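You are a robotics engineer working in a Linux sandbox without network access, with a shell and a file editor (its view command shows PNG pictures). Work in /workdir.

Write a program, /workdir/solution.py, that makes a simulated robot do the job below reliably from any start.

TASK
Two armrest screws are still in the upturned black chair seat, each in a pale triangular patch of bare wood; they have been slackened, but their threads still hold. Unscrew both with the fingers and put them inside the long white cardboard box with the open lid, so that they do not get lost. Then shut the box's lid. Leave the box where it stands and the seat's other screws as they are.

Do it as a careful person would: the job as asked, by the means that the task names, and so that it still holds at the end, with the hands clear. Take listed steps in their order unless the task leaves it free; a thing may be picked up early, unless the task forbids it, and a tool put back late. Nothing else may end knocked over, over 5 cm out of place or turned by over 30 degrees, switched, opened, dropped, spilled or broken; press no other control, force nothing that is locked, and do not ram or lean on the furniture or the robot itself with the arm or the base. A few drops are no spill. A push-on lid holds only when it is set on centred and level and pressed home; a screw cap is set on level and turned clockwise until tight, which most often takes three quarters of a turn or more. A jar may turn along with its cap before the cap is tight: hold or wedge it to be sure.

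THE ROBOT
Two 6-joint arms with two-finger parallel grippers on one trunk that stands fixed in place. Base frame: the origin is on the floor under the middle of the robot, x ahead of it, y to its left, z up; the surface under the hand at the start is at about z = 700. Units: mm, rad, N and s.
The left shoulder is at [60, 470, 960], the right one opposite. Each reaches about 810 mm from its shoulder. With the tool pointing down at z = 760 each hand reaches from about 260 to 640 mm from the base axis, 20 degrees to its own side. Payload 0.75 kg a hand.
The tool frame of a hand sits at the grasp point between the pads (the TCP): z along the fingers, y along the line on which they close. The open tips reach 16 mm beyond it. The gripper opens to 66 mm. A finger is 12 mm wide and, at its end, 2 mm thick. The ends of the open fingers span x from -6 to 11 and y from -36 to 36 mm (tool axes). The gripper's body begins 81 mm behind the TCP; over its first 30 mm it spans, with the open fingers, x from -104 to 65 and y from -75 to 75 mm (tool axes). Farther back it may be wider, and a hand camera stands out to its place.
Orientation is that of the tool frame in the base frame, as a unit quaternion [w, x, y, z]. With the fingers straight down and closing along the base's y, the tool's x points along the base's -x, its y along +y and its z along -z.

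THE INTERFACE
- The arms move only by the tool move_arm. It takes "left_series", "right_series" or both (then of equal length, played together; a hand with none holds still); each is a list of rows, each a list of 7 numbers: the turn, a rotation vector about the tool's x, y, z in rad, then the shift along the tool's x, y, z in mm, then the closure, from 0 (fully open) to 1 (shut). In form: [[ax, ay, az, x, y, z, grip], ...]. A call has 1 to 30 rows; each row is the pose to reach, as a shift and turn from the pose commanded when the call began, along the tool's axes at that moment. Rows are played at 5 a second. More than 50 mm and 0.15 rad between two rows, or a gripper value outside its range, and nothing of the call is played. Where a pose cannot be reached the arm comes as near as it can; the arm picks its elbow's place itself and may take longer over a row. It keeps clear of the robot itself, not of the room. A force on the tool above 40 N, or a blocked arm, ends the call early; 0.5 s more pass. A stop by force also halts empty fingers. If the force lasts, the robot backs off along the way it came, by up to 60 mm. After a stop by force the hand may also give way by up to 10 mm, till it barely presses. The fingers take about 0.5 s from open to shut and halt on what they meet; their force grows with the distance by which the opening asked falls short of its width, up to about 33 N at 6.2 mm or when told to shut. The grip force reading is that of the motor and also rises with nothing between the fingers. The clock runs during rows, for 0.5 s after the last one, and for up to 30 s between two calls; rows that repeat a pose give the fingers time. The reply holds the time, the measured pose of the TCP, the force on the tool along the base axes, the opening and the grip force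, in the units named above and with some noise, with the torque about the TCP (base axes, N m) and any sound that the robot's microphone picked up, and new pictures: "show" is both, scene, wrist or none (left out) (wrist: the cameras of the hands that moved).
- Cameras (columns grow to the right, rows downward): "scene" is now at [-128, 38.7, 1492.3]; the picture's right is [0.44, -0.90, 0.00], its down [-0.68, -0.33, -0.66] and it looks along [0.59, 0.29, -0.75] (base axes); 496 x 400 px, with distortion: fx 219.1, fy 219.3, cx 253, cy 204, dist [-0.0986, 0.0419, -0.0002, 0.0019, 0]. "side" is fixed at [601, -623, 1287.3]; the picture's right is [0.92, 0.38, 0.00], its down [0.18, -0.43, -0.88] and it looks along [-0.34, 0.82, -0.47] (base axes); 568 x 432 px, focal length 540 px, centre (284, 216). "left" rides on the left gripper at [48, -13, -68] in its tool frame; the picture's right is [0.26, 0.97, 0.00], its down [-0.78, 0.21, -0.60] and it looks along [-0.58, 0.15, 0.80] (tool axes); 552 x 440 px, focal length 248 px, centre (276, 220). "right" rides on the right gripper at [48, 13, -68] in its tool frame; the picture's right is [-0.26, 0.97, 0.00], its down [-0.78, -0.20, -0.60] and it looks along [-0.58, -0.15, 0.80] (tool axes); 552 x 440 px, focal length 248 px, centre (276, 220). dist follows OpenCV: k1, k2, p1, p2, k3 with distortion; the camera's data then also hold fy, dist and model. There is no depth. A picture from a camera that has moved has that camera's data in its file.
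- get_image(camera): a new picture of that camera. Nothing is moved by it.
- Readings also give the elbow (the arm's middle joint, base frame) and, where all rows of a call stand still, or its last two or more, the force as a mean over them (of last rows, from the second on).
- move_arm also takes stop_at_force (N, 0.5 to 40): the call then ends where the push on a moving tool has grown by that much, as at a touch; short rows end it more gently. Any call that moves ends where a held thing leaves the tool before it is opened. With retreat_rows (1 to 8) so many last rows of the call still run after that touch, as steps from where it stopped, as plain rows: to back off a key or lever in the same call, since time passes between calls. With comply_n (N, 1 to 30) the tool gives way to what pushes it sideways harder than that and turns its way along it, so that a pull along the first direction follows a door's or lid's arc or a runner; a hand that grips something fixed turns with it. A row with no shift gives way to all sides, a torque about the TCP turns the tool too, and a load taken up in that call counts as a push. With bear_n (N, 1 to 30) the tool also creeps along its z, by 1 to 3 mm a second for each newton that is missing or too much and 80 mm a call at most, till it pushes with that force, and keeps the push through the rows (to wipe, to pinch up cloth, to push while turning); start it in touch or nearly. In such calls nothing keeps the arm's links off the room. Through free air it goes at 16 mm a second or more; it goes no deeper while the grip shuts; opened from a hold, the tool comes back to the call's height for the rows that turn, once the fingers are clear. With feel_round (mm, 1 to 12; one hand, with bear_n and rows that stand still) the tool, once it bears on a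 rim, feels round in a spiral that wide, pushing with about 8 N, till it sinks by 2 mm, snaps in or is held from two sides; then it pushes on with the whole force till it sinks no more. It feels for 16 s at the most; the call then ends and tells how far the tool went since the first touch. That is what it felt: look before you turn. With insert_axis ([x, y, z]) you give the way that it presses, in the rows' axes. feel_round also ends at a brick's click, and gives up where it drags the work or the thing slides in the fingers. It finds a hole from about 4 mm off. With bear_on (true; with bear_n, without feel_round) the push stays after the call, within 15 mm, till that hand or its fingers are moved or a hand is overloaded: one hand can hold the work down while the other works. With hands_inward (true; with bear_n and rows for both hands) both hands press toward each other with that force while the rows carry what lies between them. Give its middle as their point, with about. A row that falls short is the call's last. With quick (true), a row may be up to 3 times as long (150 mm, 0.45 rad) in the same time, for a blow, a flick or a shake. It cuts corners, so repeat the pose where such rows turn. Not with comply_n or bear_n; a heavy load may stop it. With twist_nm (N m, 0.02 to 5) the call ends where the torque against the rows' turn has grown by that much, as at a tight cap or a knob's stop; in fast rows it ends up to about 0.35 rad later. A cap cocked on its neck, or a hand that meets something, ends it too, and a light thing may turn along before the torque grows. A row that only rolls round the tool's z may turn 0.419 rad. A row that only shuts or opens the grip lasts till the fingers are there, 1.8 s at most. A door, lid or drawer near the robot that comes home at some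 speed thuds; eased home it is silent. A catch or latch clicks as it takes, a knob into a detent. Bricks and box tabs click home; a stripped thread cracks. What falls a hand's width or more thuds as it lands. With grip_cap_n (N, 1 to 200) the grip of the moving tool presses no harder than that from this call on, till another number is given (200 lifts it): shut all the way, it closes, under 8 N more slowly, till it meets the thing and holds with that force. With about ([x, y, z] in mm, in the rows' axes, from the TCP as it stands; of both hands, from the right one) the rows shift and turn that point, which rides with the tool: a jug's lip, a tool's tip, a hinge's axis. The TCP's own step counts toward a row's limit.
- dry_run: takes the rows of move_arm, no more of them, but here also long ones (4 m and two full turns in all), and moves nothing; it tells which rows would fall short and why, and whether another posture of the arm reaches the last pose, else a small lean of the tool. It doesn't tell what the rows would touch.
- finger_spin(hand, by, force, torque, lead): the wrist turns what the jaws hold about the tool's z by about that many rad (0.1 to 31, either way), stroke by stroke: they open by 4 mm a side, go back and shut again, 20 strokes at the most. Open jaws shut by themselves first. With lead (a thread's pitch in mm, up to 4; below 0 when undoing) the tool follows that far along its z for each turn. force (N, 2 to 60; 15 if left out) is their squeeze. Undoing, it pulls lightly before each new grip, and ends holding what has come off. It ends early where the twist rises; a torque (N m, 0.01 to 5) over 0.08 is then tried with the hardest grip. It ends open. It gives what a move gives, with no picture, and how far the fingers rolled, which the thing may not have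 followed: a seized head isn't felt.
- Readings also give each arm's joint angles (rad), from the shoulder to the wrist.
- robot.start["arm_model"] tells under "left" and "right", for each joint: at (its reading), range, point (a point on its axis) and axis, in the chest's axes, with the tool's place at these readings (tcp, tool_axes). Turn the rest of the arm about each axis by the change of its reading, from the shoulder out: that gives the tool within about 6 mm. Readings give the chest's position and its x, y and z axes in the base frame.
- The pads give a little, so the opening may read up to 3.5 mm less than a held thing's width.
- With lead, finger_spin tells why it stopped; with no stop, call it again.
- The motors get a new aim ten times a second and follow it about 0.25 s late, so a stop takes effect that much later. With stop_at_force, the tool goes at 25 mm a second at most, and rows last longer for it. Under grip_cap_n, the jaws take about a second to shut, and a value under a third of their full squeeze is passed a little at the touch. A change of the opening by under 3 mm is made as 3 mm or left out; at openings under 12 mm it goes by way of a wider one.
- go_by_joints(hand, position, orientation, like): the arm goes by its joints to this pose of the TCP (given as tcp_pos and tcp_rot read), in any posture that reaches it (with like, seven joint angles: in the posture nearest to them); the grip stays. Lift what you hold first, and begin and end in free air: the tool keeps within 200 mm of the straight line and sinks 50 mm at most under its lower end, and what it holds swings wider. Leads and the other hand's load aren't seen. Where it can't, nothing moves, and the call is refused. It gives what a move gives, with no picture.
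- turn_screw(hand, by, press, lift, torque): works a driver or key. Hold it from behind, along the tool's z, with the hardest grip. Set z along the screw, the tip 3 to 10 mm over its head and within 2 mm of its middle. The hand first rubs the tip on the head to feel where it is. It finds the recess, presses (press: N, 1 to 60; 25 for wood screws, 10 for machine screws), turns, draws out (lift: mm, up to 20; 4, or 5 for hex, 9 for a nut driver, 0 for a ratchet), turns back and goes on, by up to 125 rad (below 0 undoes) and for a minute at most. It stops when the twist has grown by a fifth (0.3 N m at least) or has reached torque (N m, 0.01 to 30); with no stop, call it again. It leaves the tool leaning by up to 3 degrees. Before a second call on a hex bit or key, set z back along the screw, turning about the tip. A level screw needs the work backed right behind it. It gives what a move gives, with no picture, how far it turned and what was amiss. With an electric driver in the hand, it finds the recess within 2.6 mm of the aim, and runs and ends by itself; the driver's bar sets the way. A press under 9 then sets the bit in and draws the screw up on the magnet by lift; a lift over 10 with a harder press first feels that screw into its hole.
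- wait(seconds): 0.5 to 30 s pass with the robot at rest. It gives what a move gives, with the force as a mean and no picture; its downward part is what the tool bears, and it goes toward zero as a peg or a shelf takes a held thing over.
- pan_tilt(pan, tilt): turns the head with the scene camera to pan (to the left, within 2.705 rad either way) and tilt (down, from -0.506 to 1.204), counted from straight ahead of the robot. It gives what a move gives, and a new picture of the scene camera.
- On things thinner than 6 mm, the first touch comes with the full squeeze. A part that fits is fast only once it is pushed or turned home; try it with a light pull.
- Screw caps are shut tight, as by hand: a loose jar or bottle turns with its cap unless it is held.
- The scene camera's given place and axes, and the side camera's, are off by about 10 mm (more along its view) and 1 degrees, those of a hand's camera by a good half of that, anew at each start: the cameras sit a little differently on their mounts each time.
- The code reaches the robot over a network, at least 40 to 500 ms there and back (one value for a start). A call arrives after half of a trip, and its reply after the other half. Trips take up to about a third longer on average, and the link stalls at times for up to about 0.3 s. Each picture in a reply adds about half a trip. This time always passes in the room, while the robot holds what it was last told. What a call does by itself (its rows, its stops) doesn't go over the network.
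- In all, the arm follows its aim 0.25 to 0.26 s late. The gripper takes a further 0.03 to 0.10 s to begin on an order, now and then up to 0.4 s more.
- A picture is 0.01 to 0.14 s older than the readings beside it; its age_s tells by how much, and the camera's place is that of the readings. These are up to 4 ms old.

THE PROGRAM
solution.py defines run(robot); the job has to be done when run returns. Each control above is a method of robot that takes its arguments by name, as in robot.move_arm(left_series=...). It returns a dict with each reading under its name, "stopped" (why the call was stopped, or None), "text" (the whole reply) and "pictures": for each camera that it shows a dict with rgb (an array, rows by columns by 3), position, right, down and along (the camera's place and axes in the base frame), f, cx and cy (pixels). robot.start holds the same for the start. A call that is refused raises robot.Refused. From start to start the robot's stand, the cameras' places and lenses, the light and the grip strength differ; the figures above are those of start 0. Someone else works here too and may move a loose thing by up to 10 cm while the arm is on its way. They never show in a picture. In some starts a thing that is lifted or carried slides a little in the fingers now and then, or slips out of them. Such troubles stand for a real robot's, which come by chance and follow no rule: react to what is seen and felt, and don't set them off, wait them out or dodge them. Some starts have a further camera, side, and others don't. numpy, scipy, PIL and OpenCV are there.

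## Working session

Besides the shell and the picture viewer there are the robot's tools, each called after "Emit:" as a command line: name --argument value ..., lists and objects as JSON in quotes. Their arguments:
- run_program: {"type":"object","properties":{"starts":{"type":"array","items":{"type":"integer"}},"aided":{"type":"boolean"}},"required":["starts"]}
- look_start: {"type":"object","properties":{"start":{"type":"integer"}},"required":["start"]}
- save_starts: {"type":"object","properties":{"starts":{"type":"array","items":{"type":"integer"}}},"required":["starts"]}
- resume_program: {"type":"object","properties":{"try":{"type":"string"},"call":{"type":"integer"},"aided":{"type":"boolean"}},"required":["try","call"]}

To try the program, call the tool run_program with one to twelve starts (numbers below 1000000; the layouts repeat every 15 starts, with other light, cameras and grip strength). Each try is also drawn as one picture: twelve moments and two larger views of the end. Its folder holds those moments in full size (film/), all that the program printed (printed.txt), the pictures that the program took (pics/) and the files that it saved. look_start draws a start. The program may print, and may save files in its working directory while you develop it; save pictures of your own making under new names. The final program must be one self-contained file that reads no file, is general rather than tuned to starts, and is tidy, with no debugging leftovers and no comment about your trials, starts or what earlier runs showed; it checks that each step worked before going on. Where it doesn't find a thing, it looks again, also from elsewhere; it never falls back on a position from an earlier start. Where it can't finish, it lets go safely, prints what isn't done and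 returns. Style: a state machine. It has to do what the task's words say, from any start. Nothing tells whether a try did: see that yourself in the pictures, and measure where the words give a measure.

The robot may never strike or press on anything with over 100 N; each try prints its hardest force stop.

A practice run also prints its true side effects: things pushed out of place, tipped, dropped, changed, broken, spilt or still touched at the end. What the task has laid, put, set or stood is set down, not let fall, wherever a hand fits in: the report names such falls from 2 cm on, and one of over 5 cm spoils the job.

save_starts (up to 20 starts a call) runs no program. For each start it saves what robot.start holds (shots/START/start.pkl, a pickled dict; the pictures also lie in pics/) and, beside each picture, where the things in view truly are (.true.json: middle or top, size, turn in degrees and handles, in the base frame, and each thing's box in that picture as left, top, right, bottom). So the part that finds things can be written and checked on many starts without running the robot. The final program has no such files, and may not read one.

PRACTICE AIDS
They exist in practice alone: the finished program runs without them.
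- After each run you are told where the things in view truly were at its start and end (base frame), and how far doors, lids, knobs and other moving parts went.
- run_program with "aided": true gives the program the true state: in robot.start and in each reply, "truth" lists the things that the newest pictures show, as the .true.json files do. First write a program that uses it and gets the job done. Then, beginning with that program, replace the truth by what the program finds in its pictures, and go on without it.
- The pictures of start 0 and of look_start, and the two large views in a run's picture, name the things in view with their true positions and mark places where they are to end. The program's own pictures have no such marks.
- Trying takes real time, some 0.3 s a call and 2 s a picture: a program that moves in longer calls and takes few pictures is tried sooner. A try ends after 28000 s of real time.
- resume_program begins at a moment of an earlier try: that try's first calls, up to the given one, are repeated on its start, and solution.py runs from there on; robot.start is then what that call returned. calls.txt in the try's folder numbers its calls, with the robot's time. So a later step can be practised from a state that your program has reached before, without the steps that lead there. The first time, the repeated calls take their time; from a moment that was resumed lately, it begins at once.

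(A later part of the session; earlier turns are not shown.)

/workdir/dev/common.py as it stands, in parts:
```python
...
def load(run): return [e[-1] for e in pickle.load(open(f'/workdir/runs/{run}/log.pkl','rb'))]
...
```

```bash
cd /workdir && cat -n src/90_job*
```

```text
     1	
     2	
     3	# ---------------------------------------------------------------- the job
     4	
     5	SCREWS = 2
     6	SEAT = TABLE + 55     # about where the top of a seat lies, until it is measured
     7	GRIP_ABOVE = 5.0      # the TCP over the top of a gripped head
     8	PAD_ASIDE = 2.0       # the middle of a fingertip from the TCP, along the tool's x
     9	GRIP_FORCE = 25.0
    10	WORK_OPENING = 26.0
    11	WOUND = 2.65          # the wrist's travel to either side
    12	PARKED = np.array([250.0, -350.0, 1070.0])
    13	WORK_AREA = np.array([450.0, 120.0, 0.0])
    14	
    15	
    16	class Job:
    17	    """A state machine: each state does one step, checks it and returns the state that comes next."""
    18	
    19	    def __init__(self, robot):
    20	        self.robot = robot
    21	        self.hand, self.other = Hand(robot, "left"), Hand(robot, "right")
    22	        self.home = self.hand.position
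    23	        self.visits = Counter()
    24	        self.box, self.calibrated = None, False
    25	        self.patches, self.patch, self.seat = [], None, SEAT
    26	        self.head, self.free_pull = None, None
    27	        self.earlier, self.seat_lean, self.fallen = [], None, None
    28	        self.hang = None      # how far the screw in the fingers reaches beyond the TCP, if there is one
    29	        self.missing = False  # a screw has left the fingers and has not been seen since
    30	        self.placed, self.lost, self.lid_shut = [], 0, False
    31	
    32	    @property
    33	    def carrying(self):
    34	        return self.hang is not None
    35	
    36	    @property
    37	    def screws_left(self):
    38	        return SCREWS - len(self.placed) - self.lost
    39	
    40	    def run(self):
    41	        limits = {self.make_room: 3, self.survey: 6, self.calibrate: 4, self.find_patch: 16, self.measure_screw: 12,
    42	                  self.grip_screw: 14, self.carry: 10, self.shut_lid: 4, self.check_lid: 6, self.recover: 12}
    43	        state = self.make_room
    44	        while state:
    45	            self.visits[state] += 1
    46	            if self.visits[state] > limits.get(state, 40):
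    47	                print(f"Giving up at the step '{state.__name__}'.")
    48	                state = self.give_up
    49	            try:
    50	                say('STATE', state.__name__)
    51	                state = state()
    52	            except (Trouble, self.robot.Refused) as trouble:
    53	                print(f"{state.__name__}: {trouble}")
    54	                say('TROUBLE', trouble)
    55	                state = None if state in (self.give_up, self.withdraw) else self.recover
    56	        if len(self.placed) < SCREWS:
    57	            print(f"Not done: {SCREWS - len(self.placed)} of the {SCREWS} armrest screws not seen in the box.")
    58	        if not self.lid_shut:
    59	            print("Not done: the lid is not shut.")
    60	
    61	    def next_step(self):
    62	        if self.box is None:
    63	            return self.survey
    64	        if not self.calibrated:
    65	            return self.calibrate
    66	        if self.carrying:
    67	            return self.carry
    68	        if self.missing:
    69	            return self.check_box
    70	        return self.find_patch if self.screws_left else self.check_lid
    71	
    72	    def safe_height(self):
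    73	        return max(self.box.top(), self.seat + 20) + 55 if self.box else TABLE + 260
    74	
    75	    def travel(self, position, axes):
    76	        self.hand.travel(position, axes, self.safe_height())
    77	
    78	    # -- getting an overview
    79	
    80	    def make_room(self):
    81	        self.other.go(PARKED, DOWN)
    82	        return self.survey
    83	
    84	    def survey(self):
    85	        """The head camera finds the box and the bare patches of the seat."""
    86	        if self.calibrated or self.visits[self.survey] > 1:
    87	            self.travel(self.home + [0, 90 * (self.visits[self.survey] % 2), 0], DOWN)
    88	        angles = [Box.OPEN, Box.SHUT] if self.visits[self.shut_lid] else [Box.OPEN]
    89	        for view in (self.robot.start["head pan, tilt"], (0.3, 0.95), (-0.3, 0.9), (0.9, 0.9)):
    90	            camera = Camera(self.robot.pan_tilt(pan=view[0], tilt=view[1])["pictures"]["scene"])
    91	            box, overlap = match_box(camera, WORK_AREA + UP * (TABLE + Box.HEIGHT), 560,
    92	                                     np.arange(-12, 12) * np.pi / 12, angles)
    93	            patches = find_patches(camera, Plan(WORK_AREA + UP * self.seat, 460, 2.5))
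    94	            patches.sort(key=lambda patch: (patch.strength < 0.21, np.linalg.norm(patch.place - self.hand.shoulder)))
    95	            say('survey', box and box.values, overlap, patches[:5])
    96	            if overlap > 0.7 and (patches or self.carrying or self.missing or not self.screws_left):
    97	                self.box, self.patches = box, [patch.place for patch in patches[:6]]
    98	                return self.next_step()
    99	        return self.survey
   100	
   101	    def near_end(self):
   102	        """Which way along the box lies the end that faces the robot."""
   103	        return -np.sign(self.box.axes[0, 0]) or 1.0
   104	
   105	    def over_box(self):
   106	        """Tool axes for work in the box: fingers down, closing across it, the camera toward its near end."""
   107	        camera_side = self.near_end() * self.box.axes[:, 0]
   108	        return np.stack([camera_side, np.cross(-UP, camera_side), -UP], -1)
   109	
   110	    def go_to_viewpoint(self, along, across, height):
   111	        self.travel(self.box.place([self.near_end() * along, across, height]), self.over_box())
   112	
   113	    def view_box(self, angles=None, height=125):
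   114	        """Looks at the box anew, from other places if need be. Returns the picture that showed it."""
   115	        for along, across, higher in ((78, 45, 0), (78, 70, 50), (60, 110, 100), (20, 110, 60)):
   116	            self.go_to_viewpoint(along, across, height + higher)
   117	            camera = self.hand.look()
   118	            seen = see_box(camera, self.box, angles or [self.box.angle])
   119	            say('box', seen and (seen[0].values[:3], np.degrees(seen[0].values[3:]), np.degrees(self.hand.lean + seen[1])))
   120	            keep('box', camera)
   121	            if seen:
   122	                self.box, self.hand.lean = seen[0], self.hand.lean + seen[1]
   123	                return camera.leaned(seen[1])
   124	        self.box = None
   125	        raise Trouble("the box is not where it was")
   126	
   127	    def calibrate(self):
   128	        """Finds how the hand camera sits, from the fingers' outlines before the white of the box."""
   129	        self.hand.open_to(40)
   130	        for along, across, height in ((70, 45, 150), (60, 25, 130), (60, 70, 130)):
   131	            self.go_to_viewpoint(along, across, height)
   132	            camera = self.hand.look()
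   133	            mount = fit_mount([(camera.picture, self.hand.width)], *self.hand.mount)
   134	            say('mount', mount and mount[0])
   135	            if mount:
   136	                self.hand.mount, self.calibrated = mount, True
   137	                self.view_box()
   138	                return self.next_step()
   139	        return self.survey
   140	
   141	    # -- taking a screw out
   142	
   143	    def find_patch(self):
   144	        """Hovers over the next likely place and looks for a large bare patch near it."""
   145	        if not self.patches:
   146	            return self.survey
   147	        place = np.r_[self.patches.pop(0)[:2], self.seat]
   148	        self.hand.open_to(40)
   149	        for shift in ([0, 0, 150], [-40, 40, 230]):
   150	            self.travel(place + shift, DOWN)
   151	            camera = self.hand.look()
   152	            keep('patch', camera)
   153	            seen = [patch.place for patch in find_patches(camera, Plan(place, 170, 1.2))
   154	                    if patch.area > 150 and patch.strength > 0.22]
   155	            seen.sort(key=lambda other: np.linalg.norm(other - place))
   156	            say('patches', seen)
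   157	            if seen:
   158	                self.patch, self.earlier = seen[0], [camera]
   159	                untried = [old for old in self.patches if min(np.linalg.norm((old - new)[:2]) for new in seen) > 50]
   160	                self.patches = seen[1:] + untried
   161	                return self.measure_screw
   162	        return self.find_patch
   163	
   164	    def sight_cross(self, near, reach):
   165	        camera = self.hand.look()
   166	        pixel, _, contrast = find_cross(camera, near, reach)
   167	        say('cross', camera.on_level(pixel, near[2]), contrast)
   168	        return (camera, pixel) if contrast > 0.17 and camera.sees(pixel) else None
   169	
   170	    def measure_screw(self):
   171	        """Looks at the patch from three sides while winding the wrist back for the first stroke."""
   172	        hand, head = self.hand, self.patch + UP * 16
   173	        hand.open_to(WORK_OPENING + 8)
   174	        hand.go(head + UP * 60, DOWN, step=15)
   175	        hand.settle(3, 1)
   176	        step, sightings = (hand.wrist + WOUND) / 2, []
   177	        for k in range(3):
   178	            if k:
   179	                hand.roll(step)
   180	            sightings.append(self.sight_cross(head, 18))
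   181	        sightings = [sighting for sighting in sightings if sighting]
   182	        if len(sightings) < 2:
   183	            return self.pass_patch
   184	        head, _, misfit = locate(sightings, head)
   185	        level = patch_level([camera for camera, _ in sightings], head)
   186	        say('head', head, misfit, level)
   187	        if misfit > 4 or not 8 < head[2] - level < SCREW_LENGTH + 4:
   188	            return self.pass_patch
   189	        self.missing = False
   190	        hand.open_to(WORK_OPENING)
   191	        hand.go(head + UP * 24, step=10)
   192	        hand.settle(2, 2)
   193	        sighting = self.sight_cross(head, 10)
   194	        if sighting is None:
   195	            return self.find_again
   196	        self.head, lean, misfit = locate(sightings + [sighting], head)
   197	        say('misfit', misfit)
   198	        if misfit > 6:
   199	            return self.find_again
   200	        hand.lean = self.seat_lean = hand.lean + lean
   201	        self.seat = level
   202	        self.earlier = [camera.leaned(lean) for camera in self.earlier[:1] + [camera for camera, _ in sightings]]
   203	        say('head', self.head, np.degrees(hand.lean))
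   204	        hand.move(hand.aim + UP * 14, step=3, rest=3)
   205	        self.free_pull = -hand.reading("force")[2]
   206	        say('free pull', self.free_pull)
   207	        return self.grip_screw
   208	
   209	    def pass_patch(self):
   210	        """No screw stands up from this patch."""
   211	        if self.missing:
   212	            return self.search_box
   213	        self.patches.append(self.patch)
   214	        return self.find_patch
   215	
   216	    def find_again(self):
   217	        self.patches.insert(0, self.patch)
   218	        return self.find_patch
   219	
   220	    def grip_screw(self):
   221	        """Comes down round the head by sight, and shuts the fingers on it."""
   222	        hand = self.hand
   223	        height = max(GRIP_ABOVE, self.seat + TIP + 3 - self.head[2])
   224	        spin = turn(hand.lean) @ hand.aim_axes[:, 0]
   225	        upright = turn(UP * np.arctan2(-spin[1], -spin[0])) @ DOWN
   226	        for above, within in ((22, 3.0), (height, 1.1)):
   227	            for _ in range(4):
   228	                hand.go(self.head + UP * above, upright, step=5)
   229	                hand.settle(within * 0.9)
   230	                sighting = self.sight_cross(self.head, 9)
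   231	                if sighting is None:
   232	                    return self.find_again
   233	                self.head = sighting[0].on_level(sighting[1], self.head[2])
   234	                miss = np.linalg.norm((self.head - hand.position)[:2])
   235	                if miss < within:
   236	                    break
   237	        if miss > 2.5:
   238	            return self.grip_screw
   239	        hand.open_to(0, rows=5, grip_cap_n=GRIP_FORCE)
   240	        say('gripped', hand.width, miss)
   241	        if not 8 < hand.width < 15:
   242	            raise Trouble("the fingers missed the head")
   243	        return self.turn_screw
   244	
   245	    def pull(self, rise):
   246	        """Pulls lightly on the head. True once the hand has risen that much, False if the thread holds."""
   247	        hand = self.hand
   248	        start, first = hand.position[2], hand.aim[2]
   249	        while hand.aim[2] - first < 22:
   250	            hand.move(hand.aim + UP * (2 if hand.aim[2] - hand.position[2] > 4 else 4), step=2, rest=3)
   251	            say('pull', hand.aim[2] - first, hand.position[2] - start, hand.reading('force'))
   252	            if hand.position[2] - start > rise:
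   253	                return True
   254	            if -hand.reading("force")[2] > self.free_pull + 6:
   255	                break
   256	        return False
   257	
   258	    def turn_screw(self):
   259	        """One anticlockwise stroke, as long as the wrist allows, with a light pull that eases the last thread out."""
   260	        hand = self.hand
   261	        hand.roll(-0.12, rate=0.04)
   262	        self.pull(3.2)
   263	        hand.roll(-0.4, rate=0.1)
   264	        hand.roll(hand.wrist - WOUND)
   265	        if not hand.holds():
   266	            raise Trouble("the head slid out of the fingers")
   267	        return self.try_screw
   268	
   269	    def try_screw(self):
   270	        """Lifts the screw out if the thread has let go. If not, the fingers take a new grip."""
   271	        hand = self.hand
   272	        if self.pull(3.2):
   273	            self.hang = GRIP_ABOVE + SCREW_LENGTH
   274	            hand.move(hand.aim + UP * 24, step=6)
   275	            hand.wind_for(self.box.middle, self.over_box())
   276	            return self.carry
   277	        hand.move(hand.position, step=4)
   278	        hand.settle(1.5, 1)
   279	        hand.open_to(WORK_OPENING)
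   280	        hand.move(hand.aim + UP * 22, step=8)
   281	        hand.roll(hand.wrist + WOUND)
   282	        self.head = self.head + UP
   283	        return self.grip_screw
   284	
   285	    # -- putting it into the box
   286	
   287	    def check_grip(self):
   288	        if not self.hand.holds():
   289	            raise Trouble("the screw has slipped out")
   290	
   291	    def carry(self):
   292	        self.check_grip()
   293	        self.view_box()
   294	        self.check_grip()
   295	        return self.set_down
   296	
   297	    def place_in_box(self):
   298	        """A pose with the screw's foot just over the floor, the hand clear of the card and of the other screw."""
   299	        hand, box, options = self.hand, self.box, []
   300	        lowest = self.hang + 4 + Box.FLOOR - Box.HEIGHT
   301	        for along, across in itertools.product(range(-10, 101, 10), range(-16, 13, 4)):
   302	            place = box.place([self.near_end() * along, across, lowest])
   303	            apart = min([np.linalg.norm((place - box.place(other))[:2]) for other in self.placed] + [26])
   304	            for higher, flip in itertools.product((0, 4, 8, 16, 24), (0, np.pi)):
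   305	                position = place + UP * higher
   306	                axes = hand.axes_for(position, turn(UP * flip) @ self.over_box())
   307	                room = clearance(box, position, turn(hand.lean) @ axes, 20)
   308	                if room > 4 and hand.stretch(position, axes) < Hand.FULL_STRETCH:
   309	                    cost = 0.05 * higher ** 2 + 0.3 * higher + 0.3 * flip + 0.02 * abs(along - 60) - min(room, 16) - apart
   310	                    options.append((cost, position, axes, room, flip))
   311	        if not options:
   312	            raise Trouble("no place in the box can be reached")
   313	        say('spot', [(o[0], box.local(o[1]), o[3:]) for o in [min(options, key=lambda option: option[0])]])
   314	        return min(options, key=lambda option: option[0])[1:3]
   315	
   316	    def set_down(self):
   317	        hand = self.hand
   318	        position, axes = self.place_in_box()
   319	        above = np.r_[position[:2], self.box.middle[2] + 45]
   320	        hand.wind_for(position, axes)
   321	        hand.move(np.r_[position[:2], above[2] + 30], axes, step=15, rest=0)
   322	        hand.move(above, step=10)
   323	        hand.settle(3, 2)
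   324	        self.check_grip()
   325	        hand.move(position + UP * 15, step=10)
   326	        hand.settle(3, 1)
   327	        hand.move(position, step=4)
   328	        hand.settle(2.5, 2)
   329	        self.check_grip()
   330	        hand.open_to(20)
   331	        self.hang, self.missing = None, True
   332	        hand.move(above, step=12)
   333	        return self.check_box
   334	
   335	    def seen_in_box(self, camera):
   336	        spot = spot_in_box(camera, self.box, self.placed)
   337	        say('spot in box', spot)
   338	        if spot is not None:
   339	            self.placed.append(spot)
   340	            self.missing = False
   341	        return not self.missing
   342	
   343	    def check_box(self):
   344	        """The screw counts as put away once it is seen on the box's floor."""
   345	        self.hand.open_to(40)
   346	        if not self.seen_in_box(self.view_box()):
   347	            return self.search_seat
   348	        return self.find_patch if self.screws_left else self.shut_lid
   349	
   350	    # -- a screw that has slipped out of the fingers
   351	
   352	    def sight_fallen(self, near, reach):
   353	        plan = Plan(np.r_[near[:2], self.seat], max(reach, 60), 1.0)
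   354	        searched = plan.distance(near) < reach
   355	        for patch in self.patches:
   356	            searched &= plan.distance(patch) > 24
   357	        camera = self.hand.look()
   358	        keep("fallen", [(dict(picture=c.picture, position=c.position, axes=c.axes), c.clear) for c in self.earlier + [camera]], (plan.middle, plan.half), self.box.values, searched, self.head)
   359	        self.fallen = find_fallen(self.earlier, camera, plan, self.box, self.head, searched)
   360	        say('fallen', self.fallen and (self.fallen.head, round(np.degrees(self.fallen.heading))))
   361	        return self.fallen
   362	
   363	    def search_seat(self):
   364	        """Compares the seat with its earlier pictures. If nothing shows, the screw may stand in its hole again."""
   365	        self.hand.lean = self.seat_lean
   366	        self.hand.open_to(40)
   367	        toward_box = (self.box.middle - self.head) * [1, 1, 0]
   368	        for share, aside, height in ((0, 0, 140), (0, 0, 55), (0.25, 40, 140), (-0.2, 20, 140), (0.4, 0, 140)):
   369	            self.travel(self.head + share * toward_box + [aside, 0, height], DOWN)
   370	            if self.sight_fallen(self.head, 220) and self.visits[self.pick_up] < 8:
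   371	                return self.pick_up
   372	        self.travel(self.head + UP * 100, DOWN)
   373	        return self.measure_screw
   374	
   375	    def search_box(self):
   376	        """Looks into the parts of the box that the fingers or its walls have hidden."""
   377	        self.view_box()
   378	        for along, across in ((85, -5), (20, 15)):
   379	            self.go_to_viewpoint(along, across, 110)
   380	            camera = self.hand.look()
   381	            seen = see_box(camera, self.box, [Box.OPEN])
   382	            keep('box2', camera)
   383	            self.box, lean = seen or (self.box, np.zeros(3))
   384	            if self.seen_in_box(camera.leaned(lean)):
   385	                return self.next_step()
   386	        print("A screw has slipped out of the fingers and could not be found again.")
   387	        self.missing, self.lost = False, self.lost + 1
   388	        return self.next_step()
   389	
   390	    def grip_for_fallen(self):
   391	        """A pose with the fingertips round the fallen screw's head, as square to it as the open lid leaves room for."""
   392	        head, heading = self.fallen.head, wrap(self.fallen.heading, np.pi)
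   393	        tips = np.r_[head[:2], max(head[2] - 8, self.seat)]
   394	        for askew, pitch, flip in itertools.product((0, 0.4, -0.4, 0.8, -0.8), (0, 0.3, -0.3), (0, np.pi)):
   395	            axes = turn(UP * (heading + askew + flip)) @ DOWN @ turn([0, pitch, 0])
   396	            position = tips - axes @ [PAD_ASIDE, 0, TIP]
   397	            if clearance_behind(self.box, position, axes, WORK_OPENING) > 6:
   398	                return position, axes
   399	        return None, None
   400	
   401	    def pick_up(self):
   402	        """Takes the screw off the cloth by its head, after a second look from close by."""
   403	        hand = self.hand
   404	        position, first_axes = self.grip_for_fallen()
   405	        if position is None:
   406	            return self.search_box
   407	        self.travel(position - 45 * first_axes[:, 2], first_axes)
   408	        hand.settle(2, 2)
   409	        if not self.sight_fallen(self.fallen.head, 32):
   410	            return self.search_seat
   411	        position, axes = self.grip_for_fallen()
   412	        if position is None or axes[:, 0] @ first_axes[:, 0] < 0.8:
   413	            return self.pick_up
   414	        hand.open_to(WORK_OPENING)
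   415	        for above in (26, 3, -1):
   416	            hand.go(position - above * axes[:, 2], axes, step=6)
   417	            hand.settle(1.5, 2)
   418	        hand.open_to(0, rows=5, grip_cap_n=GRIP_FORCE)
   419	        say('picked', hand.width, hand.position - position)
   420	        if not hand.holds():
   421	            raise Trouble("the fingers missed the fallen screw")
   422	        self.hang, self.missing = hand.position[2] - self.seat, False
   423	        hand.move(hand.aim - 45 * hand.aim_axes[:, 2], step=6)
   424	        return self.carry
   425	
   426	    # -- the lid
   427	
   428	    def shut_lid(self):
   429	        """The fingertips come in behind the lid and sweep it round its hinge."""
   430	        hand, box = self.hand, self.box
   431	        back = box.axes[:, 1]
   432	        fingers, camera_side = -back * np.sin(0.6) - UP * np.cos(0.6), -back * np.cos(0.6) + UP * np.sin(0.6)
   433	        true_axes = np.stack([camera_side, np.cross(fingers, camera_side), fingers], -1)
   434	
   435	        def pose(radius, angle):
   436	            position = box.on_lid(self.near_end() * 15, radius, angle) - TIP * fingers
   437	            return position, hand.axes_for(position, true_axes)
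   438	
   439	        first = min(box.angle + 0.4, 3.0)
   440	        behind = pose(Box.LID, first)[0]
   441	        self.travel(behind - 90 * fingers, true_axes)
   442	        hand.settle(4, 1)
   443	        hand.go(behind, step=10)
   444	        angles = np.arange(first, 0.55, -0.09)
   445	        hand.play([pose(max(95, Box.LID - 8 * k), angle) for k, angle in enumerate(angles)])
   446	        hand.go(hand.aim - 60 * fingers, step=15)
   447	        return self.check_lid
   448	
   449	    def check_lid(self):
   450	        self.view_box(angles=[Box.SHUT, Box.OPEN], height=150)
   451	        self.lid_shut = self.box.angle == Box.SHUT
   452	        return self.withdraw if self.lid_shut else self.shut_lid
   453	
   454	    # -- the end, and when things go wrong
   455	
   456	    def back_off(self):
   457	        hand = self.hand
   458	        if hand.aim[2] < self.safe_height():
   459	            hand.go(hand.aim - 50 * hand.aim_axes[:, 2], step=10)
   460	
   461	    def recover(self):
   462	        hand = self.hand
   463	        hand.move(rest=2)
   464	        if self.carrying and not hand.holds():
   465	            self.hang, self.missing = None, True
   466	        elif not self.carrying and hand.closure == 1:
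   467	            hand.open_to(WORK_OPENING)
   468	            if not self.missing:
   469	                self.patches.insert(0, self.patch)
   470	        self.back_off()
   471	        return self.next_step()
   472	
   473	    def give_up(self):
   474	        """A screw in the fingers is laid on the seat beside its hole."""
   475	        hand = self.hand
   476	        if self.carrying and hand.holds():
   477	            self.travel(np.r_[self.head[:2] + [30, 0], self.seat + self.hang + 2], DOWN)
   478	            hand.settle(2, 2)
   479	        if hand.closure == 1:
   480	            hand.open_to(WORK_OPENING)
   481	        self.hang = None
   482	        self.back_off()
   483	        return self.withdraw
   484	
   485	    def withdraw(self):
   486	        self.travel(self.home, DOWN)
   487	        return None
   488	
   489	
   490	def run(robot):
   491	    Job(robot).run()
```

```bash
cd /workdir && cat dev/t11.py dev/t12.py dev/t13.py dev/tilt.py dev/e14.py dev/mk.sh dev/mk2.sh dev/final.sh dev/spy.py; ls -la /tmp/m.png /tmp/boxpics.pkl
```

```text
# collect box pictures with fitted box + truth -> /tmp/boxpics.pkl
import sys; sys.path.insert(0,'/workdir/dev')
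from common import *
out=[]
for d in sorted(glob.glob('/workdir/runs/02[0124567]_*')):
    K=pickle.load(open(d+'/keep.pkl','rb')); L=pickle.load(open(d+'/log.pkl','rb'))
    mount=None
    for k in K:
        if k[0]!='box': continue
        r=L[k[1]-1][2]
        c=Camera(**k[2]); R=rot(r['left_tcp_rot']); t=np.array(r['left_tcp_pos'])
        if mount is None:
            mount=(R.T@(c.position-t),R.T@c.axes)
        c.pivot=t; c.clear=clear_of_fingers(Camera(c.picture,*mount),r['left_grip_width'])
        tb=truth(r,'long white box'); tl=truth(r,'long white box lid')
        if not tb or not tl or tl[0].get('now',150)<100: continue
        ctr=np.array(tb[0]['centre'],float)
        seen=see_box(c,Box([ctr[0],ctr[1],784,0,Box.OPEN]),[Box.OPEN])
        if not seen: print(d,'nofit'); continue
        c=c.leaned(seen[1]); b=seen[0]
        S=[np.array(s['centre'])-ctr for s in truth(r,'armrest screw') if s['centre'][2]<740]
        out.append((d[-11:],k[1],dict(picture=c.picture,position=c.position,axes=c.axes),c.clear,b.values,S,r['left_grip_width']))
pickle.dump(out,open('/tmp/boxpics.pkl','wb')); print(len(out),Counter(len(o[5]) for o in out))
import sys; sys.path.insert(0,'/workdir/dev')
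from common import *
D=pickle.load(open('/tmp/boxpics.pkl','rb')); tp=[];fp=[]
for name,idx,cam,clear,bv,S,w in D:
    c=Camera(**cam); c.clear=clear; b=Box(bv); known=[]
    for k in range(len(S)+1):
        p=spot_in_box(c,b,known); v=LOG[-1][1]
        if k<len(S):
            tp.append(v)
            if p is None: print('MISS',name,idx,v); break
            if min(np.linalg.norm((p-s)[:2]) for s in S)>12: print('FAR',name,idx,p,S)
            known.append(p)
        else:
            fp.append(v)
            if v>0.03: print('FP',name,idx,v,p,S)
print(np.sort(tp)[:20]); print(np.sort(fp)[-15:])
import sys; sys.path.insert(0,'/workdir/dev')
from common import *
from PIL import Image, ImageDraw
D=pickle.load(open('/tmp/boxpics.pkl','rb')); tiles=[]
for name,idx,cam,clear,bv,S,w in D:
    c=Camera(**cam); c.clear=clear; b=Box(bv); known=[]
    for k in range(len(S)):
        p=spot_in_box(c,b,known); v=LOG[-1][1]
        if v<0.075:
            s=max(S,key=lambda s:min([np.linalg.norm((s-q)[:2]) for q in known]+[99])); x,y=c.project(b.place(s+[0,0,-42]))
            im=Image.fromarray(c.rgb).crop((int(x-35),int(y-35),int(x+35),int(y+35))).resize((180,180),Image.LANCZOS)
            ImageDraw.Draw(im).text((2,2),f'{name[-10:]} {idx} {v:.3f}',fill=(255,0,0)); tiles.append(im)
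        if p is None: break
        known.append(p)
cols=7; W=Image.new('RGB',(180*cols,180*((len(tiles)+cols-1)//cols)))
for i,t in enumerate(tiles): W.paste(t,(180*(i%cols),180*(i//cols)))
W.save('/tmp/m.png')
# lift before the long stroke vs tilt after it
import sys; sys.path.insert(0,'/workdir/dev')
from common import *
rows=[]
for run in sys.argv[1:]:
  for d in sorted(glob.glob(f'/workdir/runs/{run}_*')):
    L=pickle.load(open(d+'/log.pkl','rb'))
    for i,(n,kw,r) in enumerate(L):
        S=kw.get('left_series')
        if S and abs(S[-1][2])>3.5 and S[-1][6]==1 and L[i-1][1].get('left_series',[[0]*7])[-1][2]==-0.4:
            def sc(r): 
                T=truth(r,'armrest screw'); return min(T,key=lambda t:np.linalg.norm(np.array(t['centre'])[:2]-r['left_tcp_pos'][:2])) if T else dict(centre=[0,0,0],tilt=-1)
            a,b,c=sc(L[i-2][2]),sc(L[i-1][2]),sc(r)
            rows.append((b['centre'][2],a['tilt'],b['tilt'],c['tilt'],L[i-1][2]['left_grip_width'],r['left_grip_width']))
for z in sorted({r[0] for r in rows}):
    print(z,' '.join(f"{r[2]}>{r[3]}"+('*' if abs(r[4]-r[5])>0.4 else '') for r in rows if r[0]==z))

class Slip(Job):
    """lets each screw go once, somewhere on its way"""
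    def survey(self):
        if not hasattr(self,'rng'):
            self.rng=np.random.default_rng(int(self.robot.start['pictures']['left']['rgb'][::50,::50].sum())); self.slips=0
        return super().survey()
    def carry(self):
        if self.hang>TIP and self.slips<=len(self.placed)+self.lost:
            self.slips+=1
            hand=self.hand; rng=self.rng; hole=self.head.copy(); u=rng.random()
            if u<0.6: p=hand.aim.copy(); tilt=rng.normal(0,0.06,3)
            else:
                p=np.r_[hole[0]+rng.uniform(-5,25), rng.uniform(self.box.middle[1]+200,hole[1]+10), self.safe_height()]; tilt=rng.normal(0,0.25,3)
                self.travel(p,DOWN)
            hand.move(p,turn(tilt*[1,1,0])@hand.aim_axes); hand.open_to(30); hand.open_to(0,rows=5); hand.move(p,turn(-tilt*[1,1,0])@hand.aim_axes)
            say('DROP',p,tilt)
        return super().carry()
def run(robot): Slip(robot).run()
#!/bin/bash
# mk.sh [experiment file]
cd /workdir
if [ -n "$1" ]; then cat $(ls src/*.py | grep -v src/9) $1 dev/spy.py > solution.py; else cat src/*.py dev/spy.py > solution.py; fi
python3 -m py_compile solution.py
#!/bin/bash
# mk2.sh exp.py : all of src + exp (subclass of Job) + spy
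cd /workdir; cat src/*.py $1 dev/spy.py > solution.py; python3 -m py_compile solution.py
#!/bin/bash
# final.sh : solution.py from src alone, debug lines stripped
cd /workdir
cat src/*.py | grep -vE '^\s*(say|keep)\(' | python3 -c "
import sys,re
s=sys.stdin.read()
s=re.sub(r'\n{4,}','\n\n\n',s)
open('solution.py','w').write(s)"
python3 -m py_compile solution.py && (python3 -m pyflakes solution.py 2>/dev/null; grep -nE 'say\(|keep\(' solution.py; wc -l solution.py)
import pickle as _pk, sys as _sys, traceback as _tb
np.set_printoptions(precision=1,suppress=True,linewidth=200)
_OUT=open('out.txt','w'); _LOG=[]; _KEEP=[]
def say(*a): print(*a,file=_OUT,flush=True)
def keep(tag,*a): _KEEP.append((tag,len(_LOG))+tuple(dict(picture=x.picture,position=x.position,axes=x.axes) if hasattr(x,'picture') else x for x in a))
_LAST={}
def _tr(r):
    out=[]
    T=r.get('truth') or []
    for name in ('armrest screw','long white box','long white box lid','chair seat'):
        v=[(*[int(c) for c in t['centre']],t.get('tilt',t.get('now'))) for t in T if t['name']==name]
        if v and v!=_LAST.get(name): out.append(f"{name.split()[-1]}{v}"); _LAST[name]=v
    return ' '.join(out)
class Spy:
    def __init__(s,robot): s._r=robot; s.start=robot.start; s.Refused=robot.Refused; _LOG.append(('start',{},robot.start))
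    def __getattr__(s,n):
        f=getattr(s._r,n)
        def g(**kw):
            r=f(**kw); _LOG.append((n,kw,r))
            fr=_sys._getframe(1); names=[]
            while fr and len(names)<6:
                if fr.f_code.co_name not in('send','play','run','_run','<module>','_run_code','_run_module_as_main'): names.append(fr.f_code.co_name)
                if fr.f_code.co_name=='_run': break
                fr=fr.f_back
            h='right' if 'right_series' in kw else 'left'
            extra=[l for l in r['text'].split('\n') if not l.startswith(('left','right','chest','head','time_s'))] if isinstance(r,dict) else r
            if isinstance(r,dict) and h+'_tcp_pos' in r:
                say(f"  #{len(_LOG)-1} {r['time_s']:.0f}s {'<'.join(names[:3])} {h[0]} {r[h+'_tcp_pos']} F{np.round(r[h+'_force']).astype(int)} w{r[h+'_grip_width']} f{r[h+'_finger_force']:.0f} q{r[h+'_joint angles'][-1]:.2f}",extra or '',_tr(r))
            else: say(f"  #{len(_LOG)-1} {n}",str(extra)[:300])
            return r
        return g
_run=run
def run(robot):
    for side in ('left','right'):
        if side not in robot.start['pictures']: robot.start['pictures'].update(robot.get_image(camera=side)['pictures'])
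    try: _run(Spy(robot))
    except Exception:
        say(_tb.format_exc()); raise
    finally:
        _pk.dump(_LOG,open('log.pkl','wb')); _pk.dump(_KEEP,open('keep.pkl','wb'))
-rw-r--r-- 1 agent agent 236259478 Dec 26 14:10 /tmp/boxpics.pkl
-rw-r--r-- 1 agent agent    197043 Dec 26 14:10 /tmp/m.png
```

View /tmp/m.png

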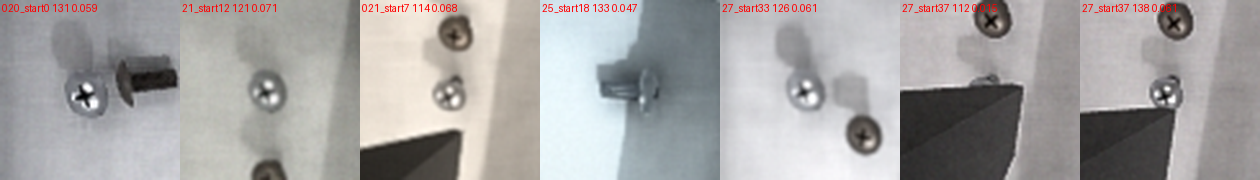

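```bash
cd /workdir && ls runs | tail -30; ls runs/027_start30; cat dev/common.py; grep -n -A32 "STATE turn_screw" runs/027_start30/out.txt | head -60 | cut -c1-220
```

```text
023_start21
023_start22
024_start0
024_start1
024_start2
024_start3
025_start0
025_start18
025_start4
025_start5
025_start6
025_start7
026_start0
026_start18
026_start4
026_start5
026_start6
026_start7
027_start30
027_start31
027_start32
027_start33
027_start34
027_start35
027_start36
027_start37
027_start38
027_start39
027_start40
027_start41
calls.txt
film
film.png
keep.pkl
log.pkl
out.txt
pics
printed.txt
solution.py
import glob,pickle,sys
src=''.join(open(f).read() for f in sorted(glob.glob('/workdir/src/*.py')))
exec(compile(src,'src','exec'))
np.set_printoptions(precision=2,suppress=True,linewidth=200)
def rot(q): return Rotation.from_quat([*q[1:],q[0]]).as_matrix()
def nominal(r):
    c=Camera(r['pictures']['left']); R=rot(r['left_tcp_rot']); return R.T@(c.position-r['left_tcp_pos']),R.T@c.axes
SHIFT=lambda L:np.array([t['centre'] for t in L[0][1]['truth'] if t['name']=='long white box'][0])-[350,-80,742]
def load(run): return [e[-1] for e in pickle.load(open(f'/workdir/runs/{run}/log.pkl','rb'))]
def handcam(r,mount):
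    p=r['pictures']['left']; R=rot(r['left_tcp_rot']); t=np.array(r['left_tcp_pos'])
    c=Camera(p,t+R@mount[0],R@mount[1]); c.pivot=t; c.clear=clear_of_fingers(Camera(p,*mount),r['left_grip_width']); return c
def truth(r,name): return [t for t in r['truth'] if t['name']==name]
LOG=[]
def say(*a): LOG.append(a)
def keep(*a): pass
56:STATE turn_screw
57-  #35 52s roll<turn_screw l [287.0, 313.2, 777.1] F[2 0 0] w12.1 f20 q-2.48  screw[(287, 310, 763, 1), (287, 195, 762, 0)]
58-  #36 54s move<pull<turn_screw l [285.5, 313.0, 777.2] F[ 2 -2 -6] w11.2 f20 q-2.48  screw[(287, 311, 763, 2), (287, 195, 762, 0)]
59-pull 4.0 0.10000000000002274 [1.9, -2.3, -6.2]
60-  #37 55s move<pull<turn_screw l [285.4, 313.2, 781.4] F[  7  -7 -10] w11.2 f19 q-2.48  screw[(286, 311, 767, 2), (286, 195, 762, 0)]
61-pull 8.0 4.2999999999999545 [7.1, -6.9, -10.5]
62-  #38 57s roll<turn_screw l [284.9, 313.8, 781.4] F[  2  -2 -11] w11.2 f20 q-2.09  screw[(286, 312, 767, 1), (286, 195, 762, 0)]
63-  #39 61s roll<turn_screw l [285.5, 313.7, 782.3] F[ 4 -4 -8] w11.2 f20 q2.64  screw[(285, 310, 768, 2), (286, 195, 762, 0)]
64-STATE try_screw
65-  #40 62s move<pull<try_screw l [284.9, 314.3, 784.8] F[  2  -2 -13] w11.2 f21 q2.64  screw[(285, 310, 770, 1), (286, 195, 762, 0)]
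66-pull 4.0 2.5 [1.8, -1.9, -12.6]
67-  #41 64s move<pull<try_screw l [285.1, 314.4, 787.9] F[  2  -1 -12] w11.2 f20 q2.64  screw[(285, 310, 773, 1), (286, 195, 762, 0)]
68-pull 8.0 5.600000000000023 [2.1, -0.9, -12.1]
69-  #42 66s move<try_screw l [282.5, 316.2, 810.7] F[  0   2 -14] w11.2 f20 q2.64  screw[(282, 312, 797, 1), (286, 195, 762, 0)]
70-  #43 68s roll<wind_for<try_screw l [284.0, 315.5, 813.3] F[  3  -2 -10] w11.2 f20 q1.08  screw[(281, 312, 799, 1), (286, 195, 762, 0)]
71-STATE carry
72-  #44 69s move<go<travel l [283.9, 315.7, 900.4] F[  0  -2 -10] w11.2 f20 q1.05  screw[(280, 311, 887, 0), (286, 195, 762, 0)]
73-  #45 72s move<go<travel l [277.1, -29.4, 910.1] F[-9 21 -2] w11.2 f20 q1.18  screw[(272, -32, 898, 0), (286, 195, 762, 0)]
74-  #46 74s move<go<travel l [277.1, -29.7, 910.1] F[-9 23 -3] w11.2 f19 q1.18  
75-  #47 74s move<look<view_box l [277.1, -29.8, 910.2] F[-9 22 -2] w11.2 f20 q1.18  
76-box (array([353.7, -77.3, 782.6]), array([ -0.2, 150. ]), array([-2.3,  1.9,  0. ]))
77-STATE set_down
78-spot [(np.float64(-35.27001363115191), array([-90.,   4., -51.]), (np.float64(10.812491427228851), 3.141592653589793))]
79-  #48 78s roll<wind_for<set_down l [276.8, -30.2, 909.5] F[-7 18 -3] w11.2 f20 q-1.94  screw[(275, -32, 898, 1), (286, 195, 762, 0)]
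80-  #49 79s move<set_down l [266.8, -70.5, 860.5] F[-1  6  3] w11.2 f20 q-1.91  screw[(265, -74, 849, 2), (286, 195, 762, 0)]
81-  #50 81s move<set_down l [267.5, -72.3, 835.1] F[0 0 5] w11.2 f20 q-1.91  screw[(266, -76, 824, 2), (286, 195, 762, 0)]
82-  #51 82s settle<set_down l [265.9, -71.0, 827.4] F[  5 -15   4] w11.2 f20 q-1.91  screw[(264, -74, 816, 2), (286, 195, 762, 0)]
83-  #52 85s move<set_down l [267.4, -73.0, 753.5] F[ 2 -3  6] w11.2 f20 q-1.90  screw[(266, -77, 742, 2), (286, 195, 762, 0)]
84-  #53 86s settle<set_down l [265.5, -69.7, 742.9] F[ 3 -8 -1] w11.2 f20 q-1.90  screw[(264, -74, 732, 1), (286, 195, 762, 0)]
85-  #54 87s move<set_down l [265.8, -70.3, 741.3] F[-8 24  6] w11.2 f20 q-1.90  screw[(264, -74, 730, 2), (286, 195, 762, 0)]
86-  #55 88s settle<set_down l [265.9, -70.5, 741.4] F[-8 22  6] w11.2 f20 q-1.90  
87-  #56 89s settle<set_down l [265.9, -70.6, 741.4] F[-8 21  6] w11.2 f20 q-1.90  screw[(264, -75, 730, 2), (286, 195, 762, 0)]
88-  #57 90s move<open_to<set_down l [267.1, -72.0, 741.3] F[-8 22  4] w20.1 f0 q-1.90  screw[(265, -75, 714, 0), (286, 195, 762, 0)]
--
151:STATE turn_screw
152-  #100 151s roll<turn_screw l [288.3, 199.3, 777.0] F[ 2 -1  0] w11.2 f19 q-2.53  screw[(287, 195, 762, 0), (265, -75, 714, 0)]
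153-  #101 153s move<pull<turn_screw l [288.0, 199.4, 777.2] F[ 1  0 -6] w11.2 f20 q-2.53  screw[(287, 196, 763, 0), (265, -75, 714, 0)]
154-pull 4.0 0.20000000000004547 [0.9, -0.5, -6.5]
155-  #102 154s move<pull<turn_screw l [287.3, 199.7, 778.8] F[  2  -3 -10] w11.2 f20 q-2.53  screw[(286, 196, 764, 0), (265, -75, 714, 0)]
156-pull 8.0 1.7999999999999545 [1.9, -3.3, -10.1]
157-  #103 156s move<pull<turn_screw l [286.7, 200.4, 780.3] F[  2  -3 -11] w11.2 f20 q-2.53  screw[(285, 197, 766, 0), (265, -75, 714, 0)]
158-pull 10.0 3.2999999999999545 [2.3, -3.2, -10.6]
159-  #104 158s roll<turn_screw l [286.2, 201.1, 780.9] F[ 2 -2 -8] w11.2 f20 q-2.14  
160-  #105 162s roll<turn_screw l [286.5, 200.4, 781.7] F[ 0 -2 -8] w11.2 f21 q2.65  screw[(285, 197, 767, 1), (265, -75, 714, 0)]
161-STATE try_screw
162-  #106 163s move<pull<try_screw l [286.7, 200.1, 782.0] F[  1  -1 -10] w11.2 f20 q2.65  screw[(285, 196, 768, 1), (265, -75, 714, 0)]
163-pull 2.0 0.2999999999999545 [1.4, -0.6, -9.9]
164-  #107 164s move<pull<try_screw l [286.8, 200.4, 783.7] F[  3  -3 -10] w11.2 f20 q2.65  screw[(285, 196, 769, 1), (265, -75, 714, 0)]
165-pull 4.0 2.0 [2.6, -2.7, -10.5]
166-  #108 166s move<pull<try_screw l [286.8, 200.5, 786.4] F[  2  -3 -10] w11.2 f20 q2.65  screw[(285, 196, 772, 1), (265, -75, 714, 0)]
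167-pull 6.0 4.699999999999932 [1.9, -3.1, -10.4]
168-  #109 167s move<try_screw l [284.9, 202.4, 808.5] F[ -2   0 -11] w11.2 f20 q2.65  screw[(283, 198, 794, 1), (265, -75, 714, 0)]
169-  #110 169s roll<wind_for<try_screw l [286.2, 202.1, 810.1] F[-1  2 -8] w11.2 f20 q1.08  screw[(283, 198, 795, 1), (265, -75, 714, 0)]
170-STATE carry
171-  #111 170s move<go<travel l [286.9, 199.9, 899.4] F[-1  0 -9] w11.2 f20 q1.06  screw[(283, 196, 885, 1), (265, -75, 714, 0)]
172-  #112 173s move<go<travel l [279.7, -31.5, 912.8] F[-12  26  -4] w11.2 f20 q1.17  screw[(276, -34, 901, 0), (265, -75, 714, 0)]
173-  #113 174s move<go<travel l [279.7, -31.7, 912.9] F[-10  26  -4] w11.2 f20 q1.17  
174-  #114 175s move<look<view_box l [279.7, -31.8, 912.9] F[-9 24 -4] w11.2 f20 q1.17  
175-box (array([353.6, -76.8, 782.1]), array([ -0.3, 150. ]), array([-2. ,  1.8,  0. ]))
176-STATE set_down
```

```bash
cd /workdir && python3 - <<'E'
import pickle
L=pickle.load(open('runs/027_start30/log.pkl','rb'))
for t in L[0][2]['truth']: print(t)
E
python3 dev/tilt.py 020 021 022 027
```

```text
{'name': 'chair seat', 'centre': [462.0, 246.0, 728.0], 'size': [468.0, 436.0, 56.0], 'yaw': -90.0, 'tilt': 0, 'foot_top_z': [700.0, 756.0]}
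{'name': 'long white box lid', 'centre': [350.0, 29.0, 814.0], 'handles': [[350.0, 79.0, 843.0]], 'moves': 'turns', 'axis': [-1.0, 0.0, 0.0], 'pivot': [350.0, -22.0, 784.0], 'now': 150.0, 'shut_open': [0.0, 150.0]}
{'name': 'plate screw', 'centre': [393.0, 160.0, 750.0], 'size': [14.0, 13.0, 20.0], 'yaw': -90.0, 'tilt': 0, 'foot_top_z': [740.0, 760.0]}
{'name': 'armrest screw', 'centre': [287.0, 195.0, 762.0], 'size': [14.0, 13.0, 20.0], 'yaw': -90.0, 'tilt': 0, 'foot_top_z': [752.0, 772.0]}
{'name': 'long white box', 'centre': [350.0, -80.0, 742.0], 'size': [250.0, 115.0, 84.0], 'yaw': 0.0, 'tilt': 0, 'foot_top_z': [700.0, 784.0]}
{'name': 'armrest screw', 'centre': [287.0, 310.0, 762.0], 'size': [13.0, 13.0, 20.0], 'yaw': -90.0, 'tilt': 0, 'foot_top_z': [752.0, 772.0]}
{'name': 'plate screw', 'centre': [535.0, 160.0, 750.0], 'size': [14.0, 13.0, 20.0], 'yaw': -90.0, 'tilt': 0, 'foot_top_z': [740.0, 760.0]}
{'name': 'plate screw', 'centre': [393.0, 365.0, 750.0], 'size': [13.0, 13.0, 20.0], 'yaw': -90.0, 'tilt': 0, 'foot_top_z': [740.0, 760.0]}
766.0 5>5 2>1 8>8 3>2 1>2 2>1 9>8 2>3 1>1 1>1 6>6 5>5 1>1 2>4 1>1 0>1 1>2 1>1 0>1 3>2 2>4 3>16* 1>1 2>1 3>4 4>5 3>2
767.0 1>0 3>1 4>3 5>4 2>2 1>0 5>4 1>1 1>2 0>1 1>1 1>1 0>2 1>4 1>7 1>2 2>2 2>1 4>4 2>1 1>2 5>7 2>3 1>2 1>1 4>2 1>1 2>2 7>6
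768.0 3>0 0>1 3>5 8>10 1>1 5>4 3>12 3>3 1>1
769.0 0>1
770.0 1>2
```

```bash
cd /workdir && ls -d runs/00[6-9]* runs/01[0-9]*; ls runs/009_*/ | head; cat dev/e12.py dev/e13.py | head -90
```

```text
runs/006_start0
runs/006_start14
runs/007_start0
runs/007_start9
runs/008_start9
runs/009_start9
runs/010_start9
runs/011_start0
runs/011_start9
runs/012_start9
runs/013_start9
runs/014_start9
runs/015_start9
runs/016_start9
runs/017_start9
runs/018_start9
runs/019_start0
runs/019_start1
runs/019_start2
calls.txt
film
film.png
keep.pkl
log.pkl
out.txt
pics
printed.txt
solution.py
def scr(L):
    return [(t['centre'],t['yaw'],t['tilt']) for t in L.reply['truth'] if t['name'] in('armrest screw',) and np.hypot(*(np.array(t['centre'])-L.position)[:2])<30]
def rep(L,tag): say(tag,L.reply['time_s'],round(L.wrist,3),L.position,L.width,L.reading('finger_force'),L.reading('force'),L.reading('ft_torque'),scr(L))
def spin(L,rate,n,rise=0,rest=0):
    L.send([(np.array([0,0,rate*k]),np.array([0,0,-rise*k/n])) for k in list(range(1,n+1))+[n]*rest],show='wrist'); rep(L,f'{rate}x{n}')
def run(robot):
    L=Hand(robot,'left'); L.closure=1
    try:
        L.look(); rep(L,'look')
        for k in range(5): spin(L,.05,1)
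        spin(L,.1,4)
        L.move(L.aim-UP*2)
        spin(L,-.1,4)
        for k in range(10): spin(L,-.07,1)
    except Trouble as t: print(t); rep(L,'lost')

class Drop(Job):
    def survey(self):
        self.rng=np.random.default_rng(int(self.robot.start['pictures']['left']['rgb'][::50,::50].sum()))
        self.ref=self.robot.get_image(camera='scene'); self.gone=[]
        return super().survey()
    def screws(self,r): return [np.array(t['centre']) for t in r['truth'] if t['name']=='armrest screw']
    def carry(self):
        hand=self.hand; hole=self.head.copy()
        p=np.r_[hole[0]+self.rng.uniform(-45,15), self.rng.uniform(self.box.middle[1]+150,hole[1]), self.safe_height()]
        self.travel(p,DOWN); hand.open_to(40); self.carrying=False; self.robot.wait(seconds=2)
        r=self.robot.get_image(camera='left')
        self.travel(self.home,DOWN); hand.open_to(66); r2=self.robot.get_image(camera='scene'); keep('scene',Camera(self.ref['pictures']['scene']),Camera(r2['pictures']['scene']),r2['truth'])
        T=[t for t in r2['truth']+r['truth'] if t['name']=='armrest screw' and (t['tilt']>5 or t['centre'][2]<740) and all(np.linalg.norm(np.array(t['centre'])-g)>5 for g in self.gone)]
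        say('DROP',p,T[:1])
        if T:
            c=np.array(T[0]['centre']); self.gone.append(c); hand.open_to(40)
            if not self.box.holds(c):
                self.travel(c+[0,0,150],DOWN); keep('far',hand.look(),T[0])
                if c[1]>self.box.middle[1]+230:
                    hand.go(c+[0,0,70],DOWN); hand.settle(3,1); keep('mid',hand.look(),T[0]); hand.roll(1.5); keep('mid',hand.look(),T[0])
                    hand.go(c+[0,0,36]); hand.settle(3,1); keep('near',hand.look(),T[0])
        self.placed.append(p); self.ref=r2
        return self.find_patch if len(self.placed)<2 else self.withdraw
def run(robot): Drop(robot).run()
```

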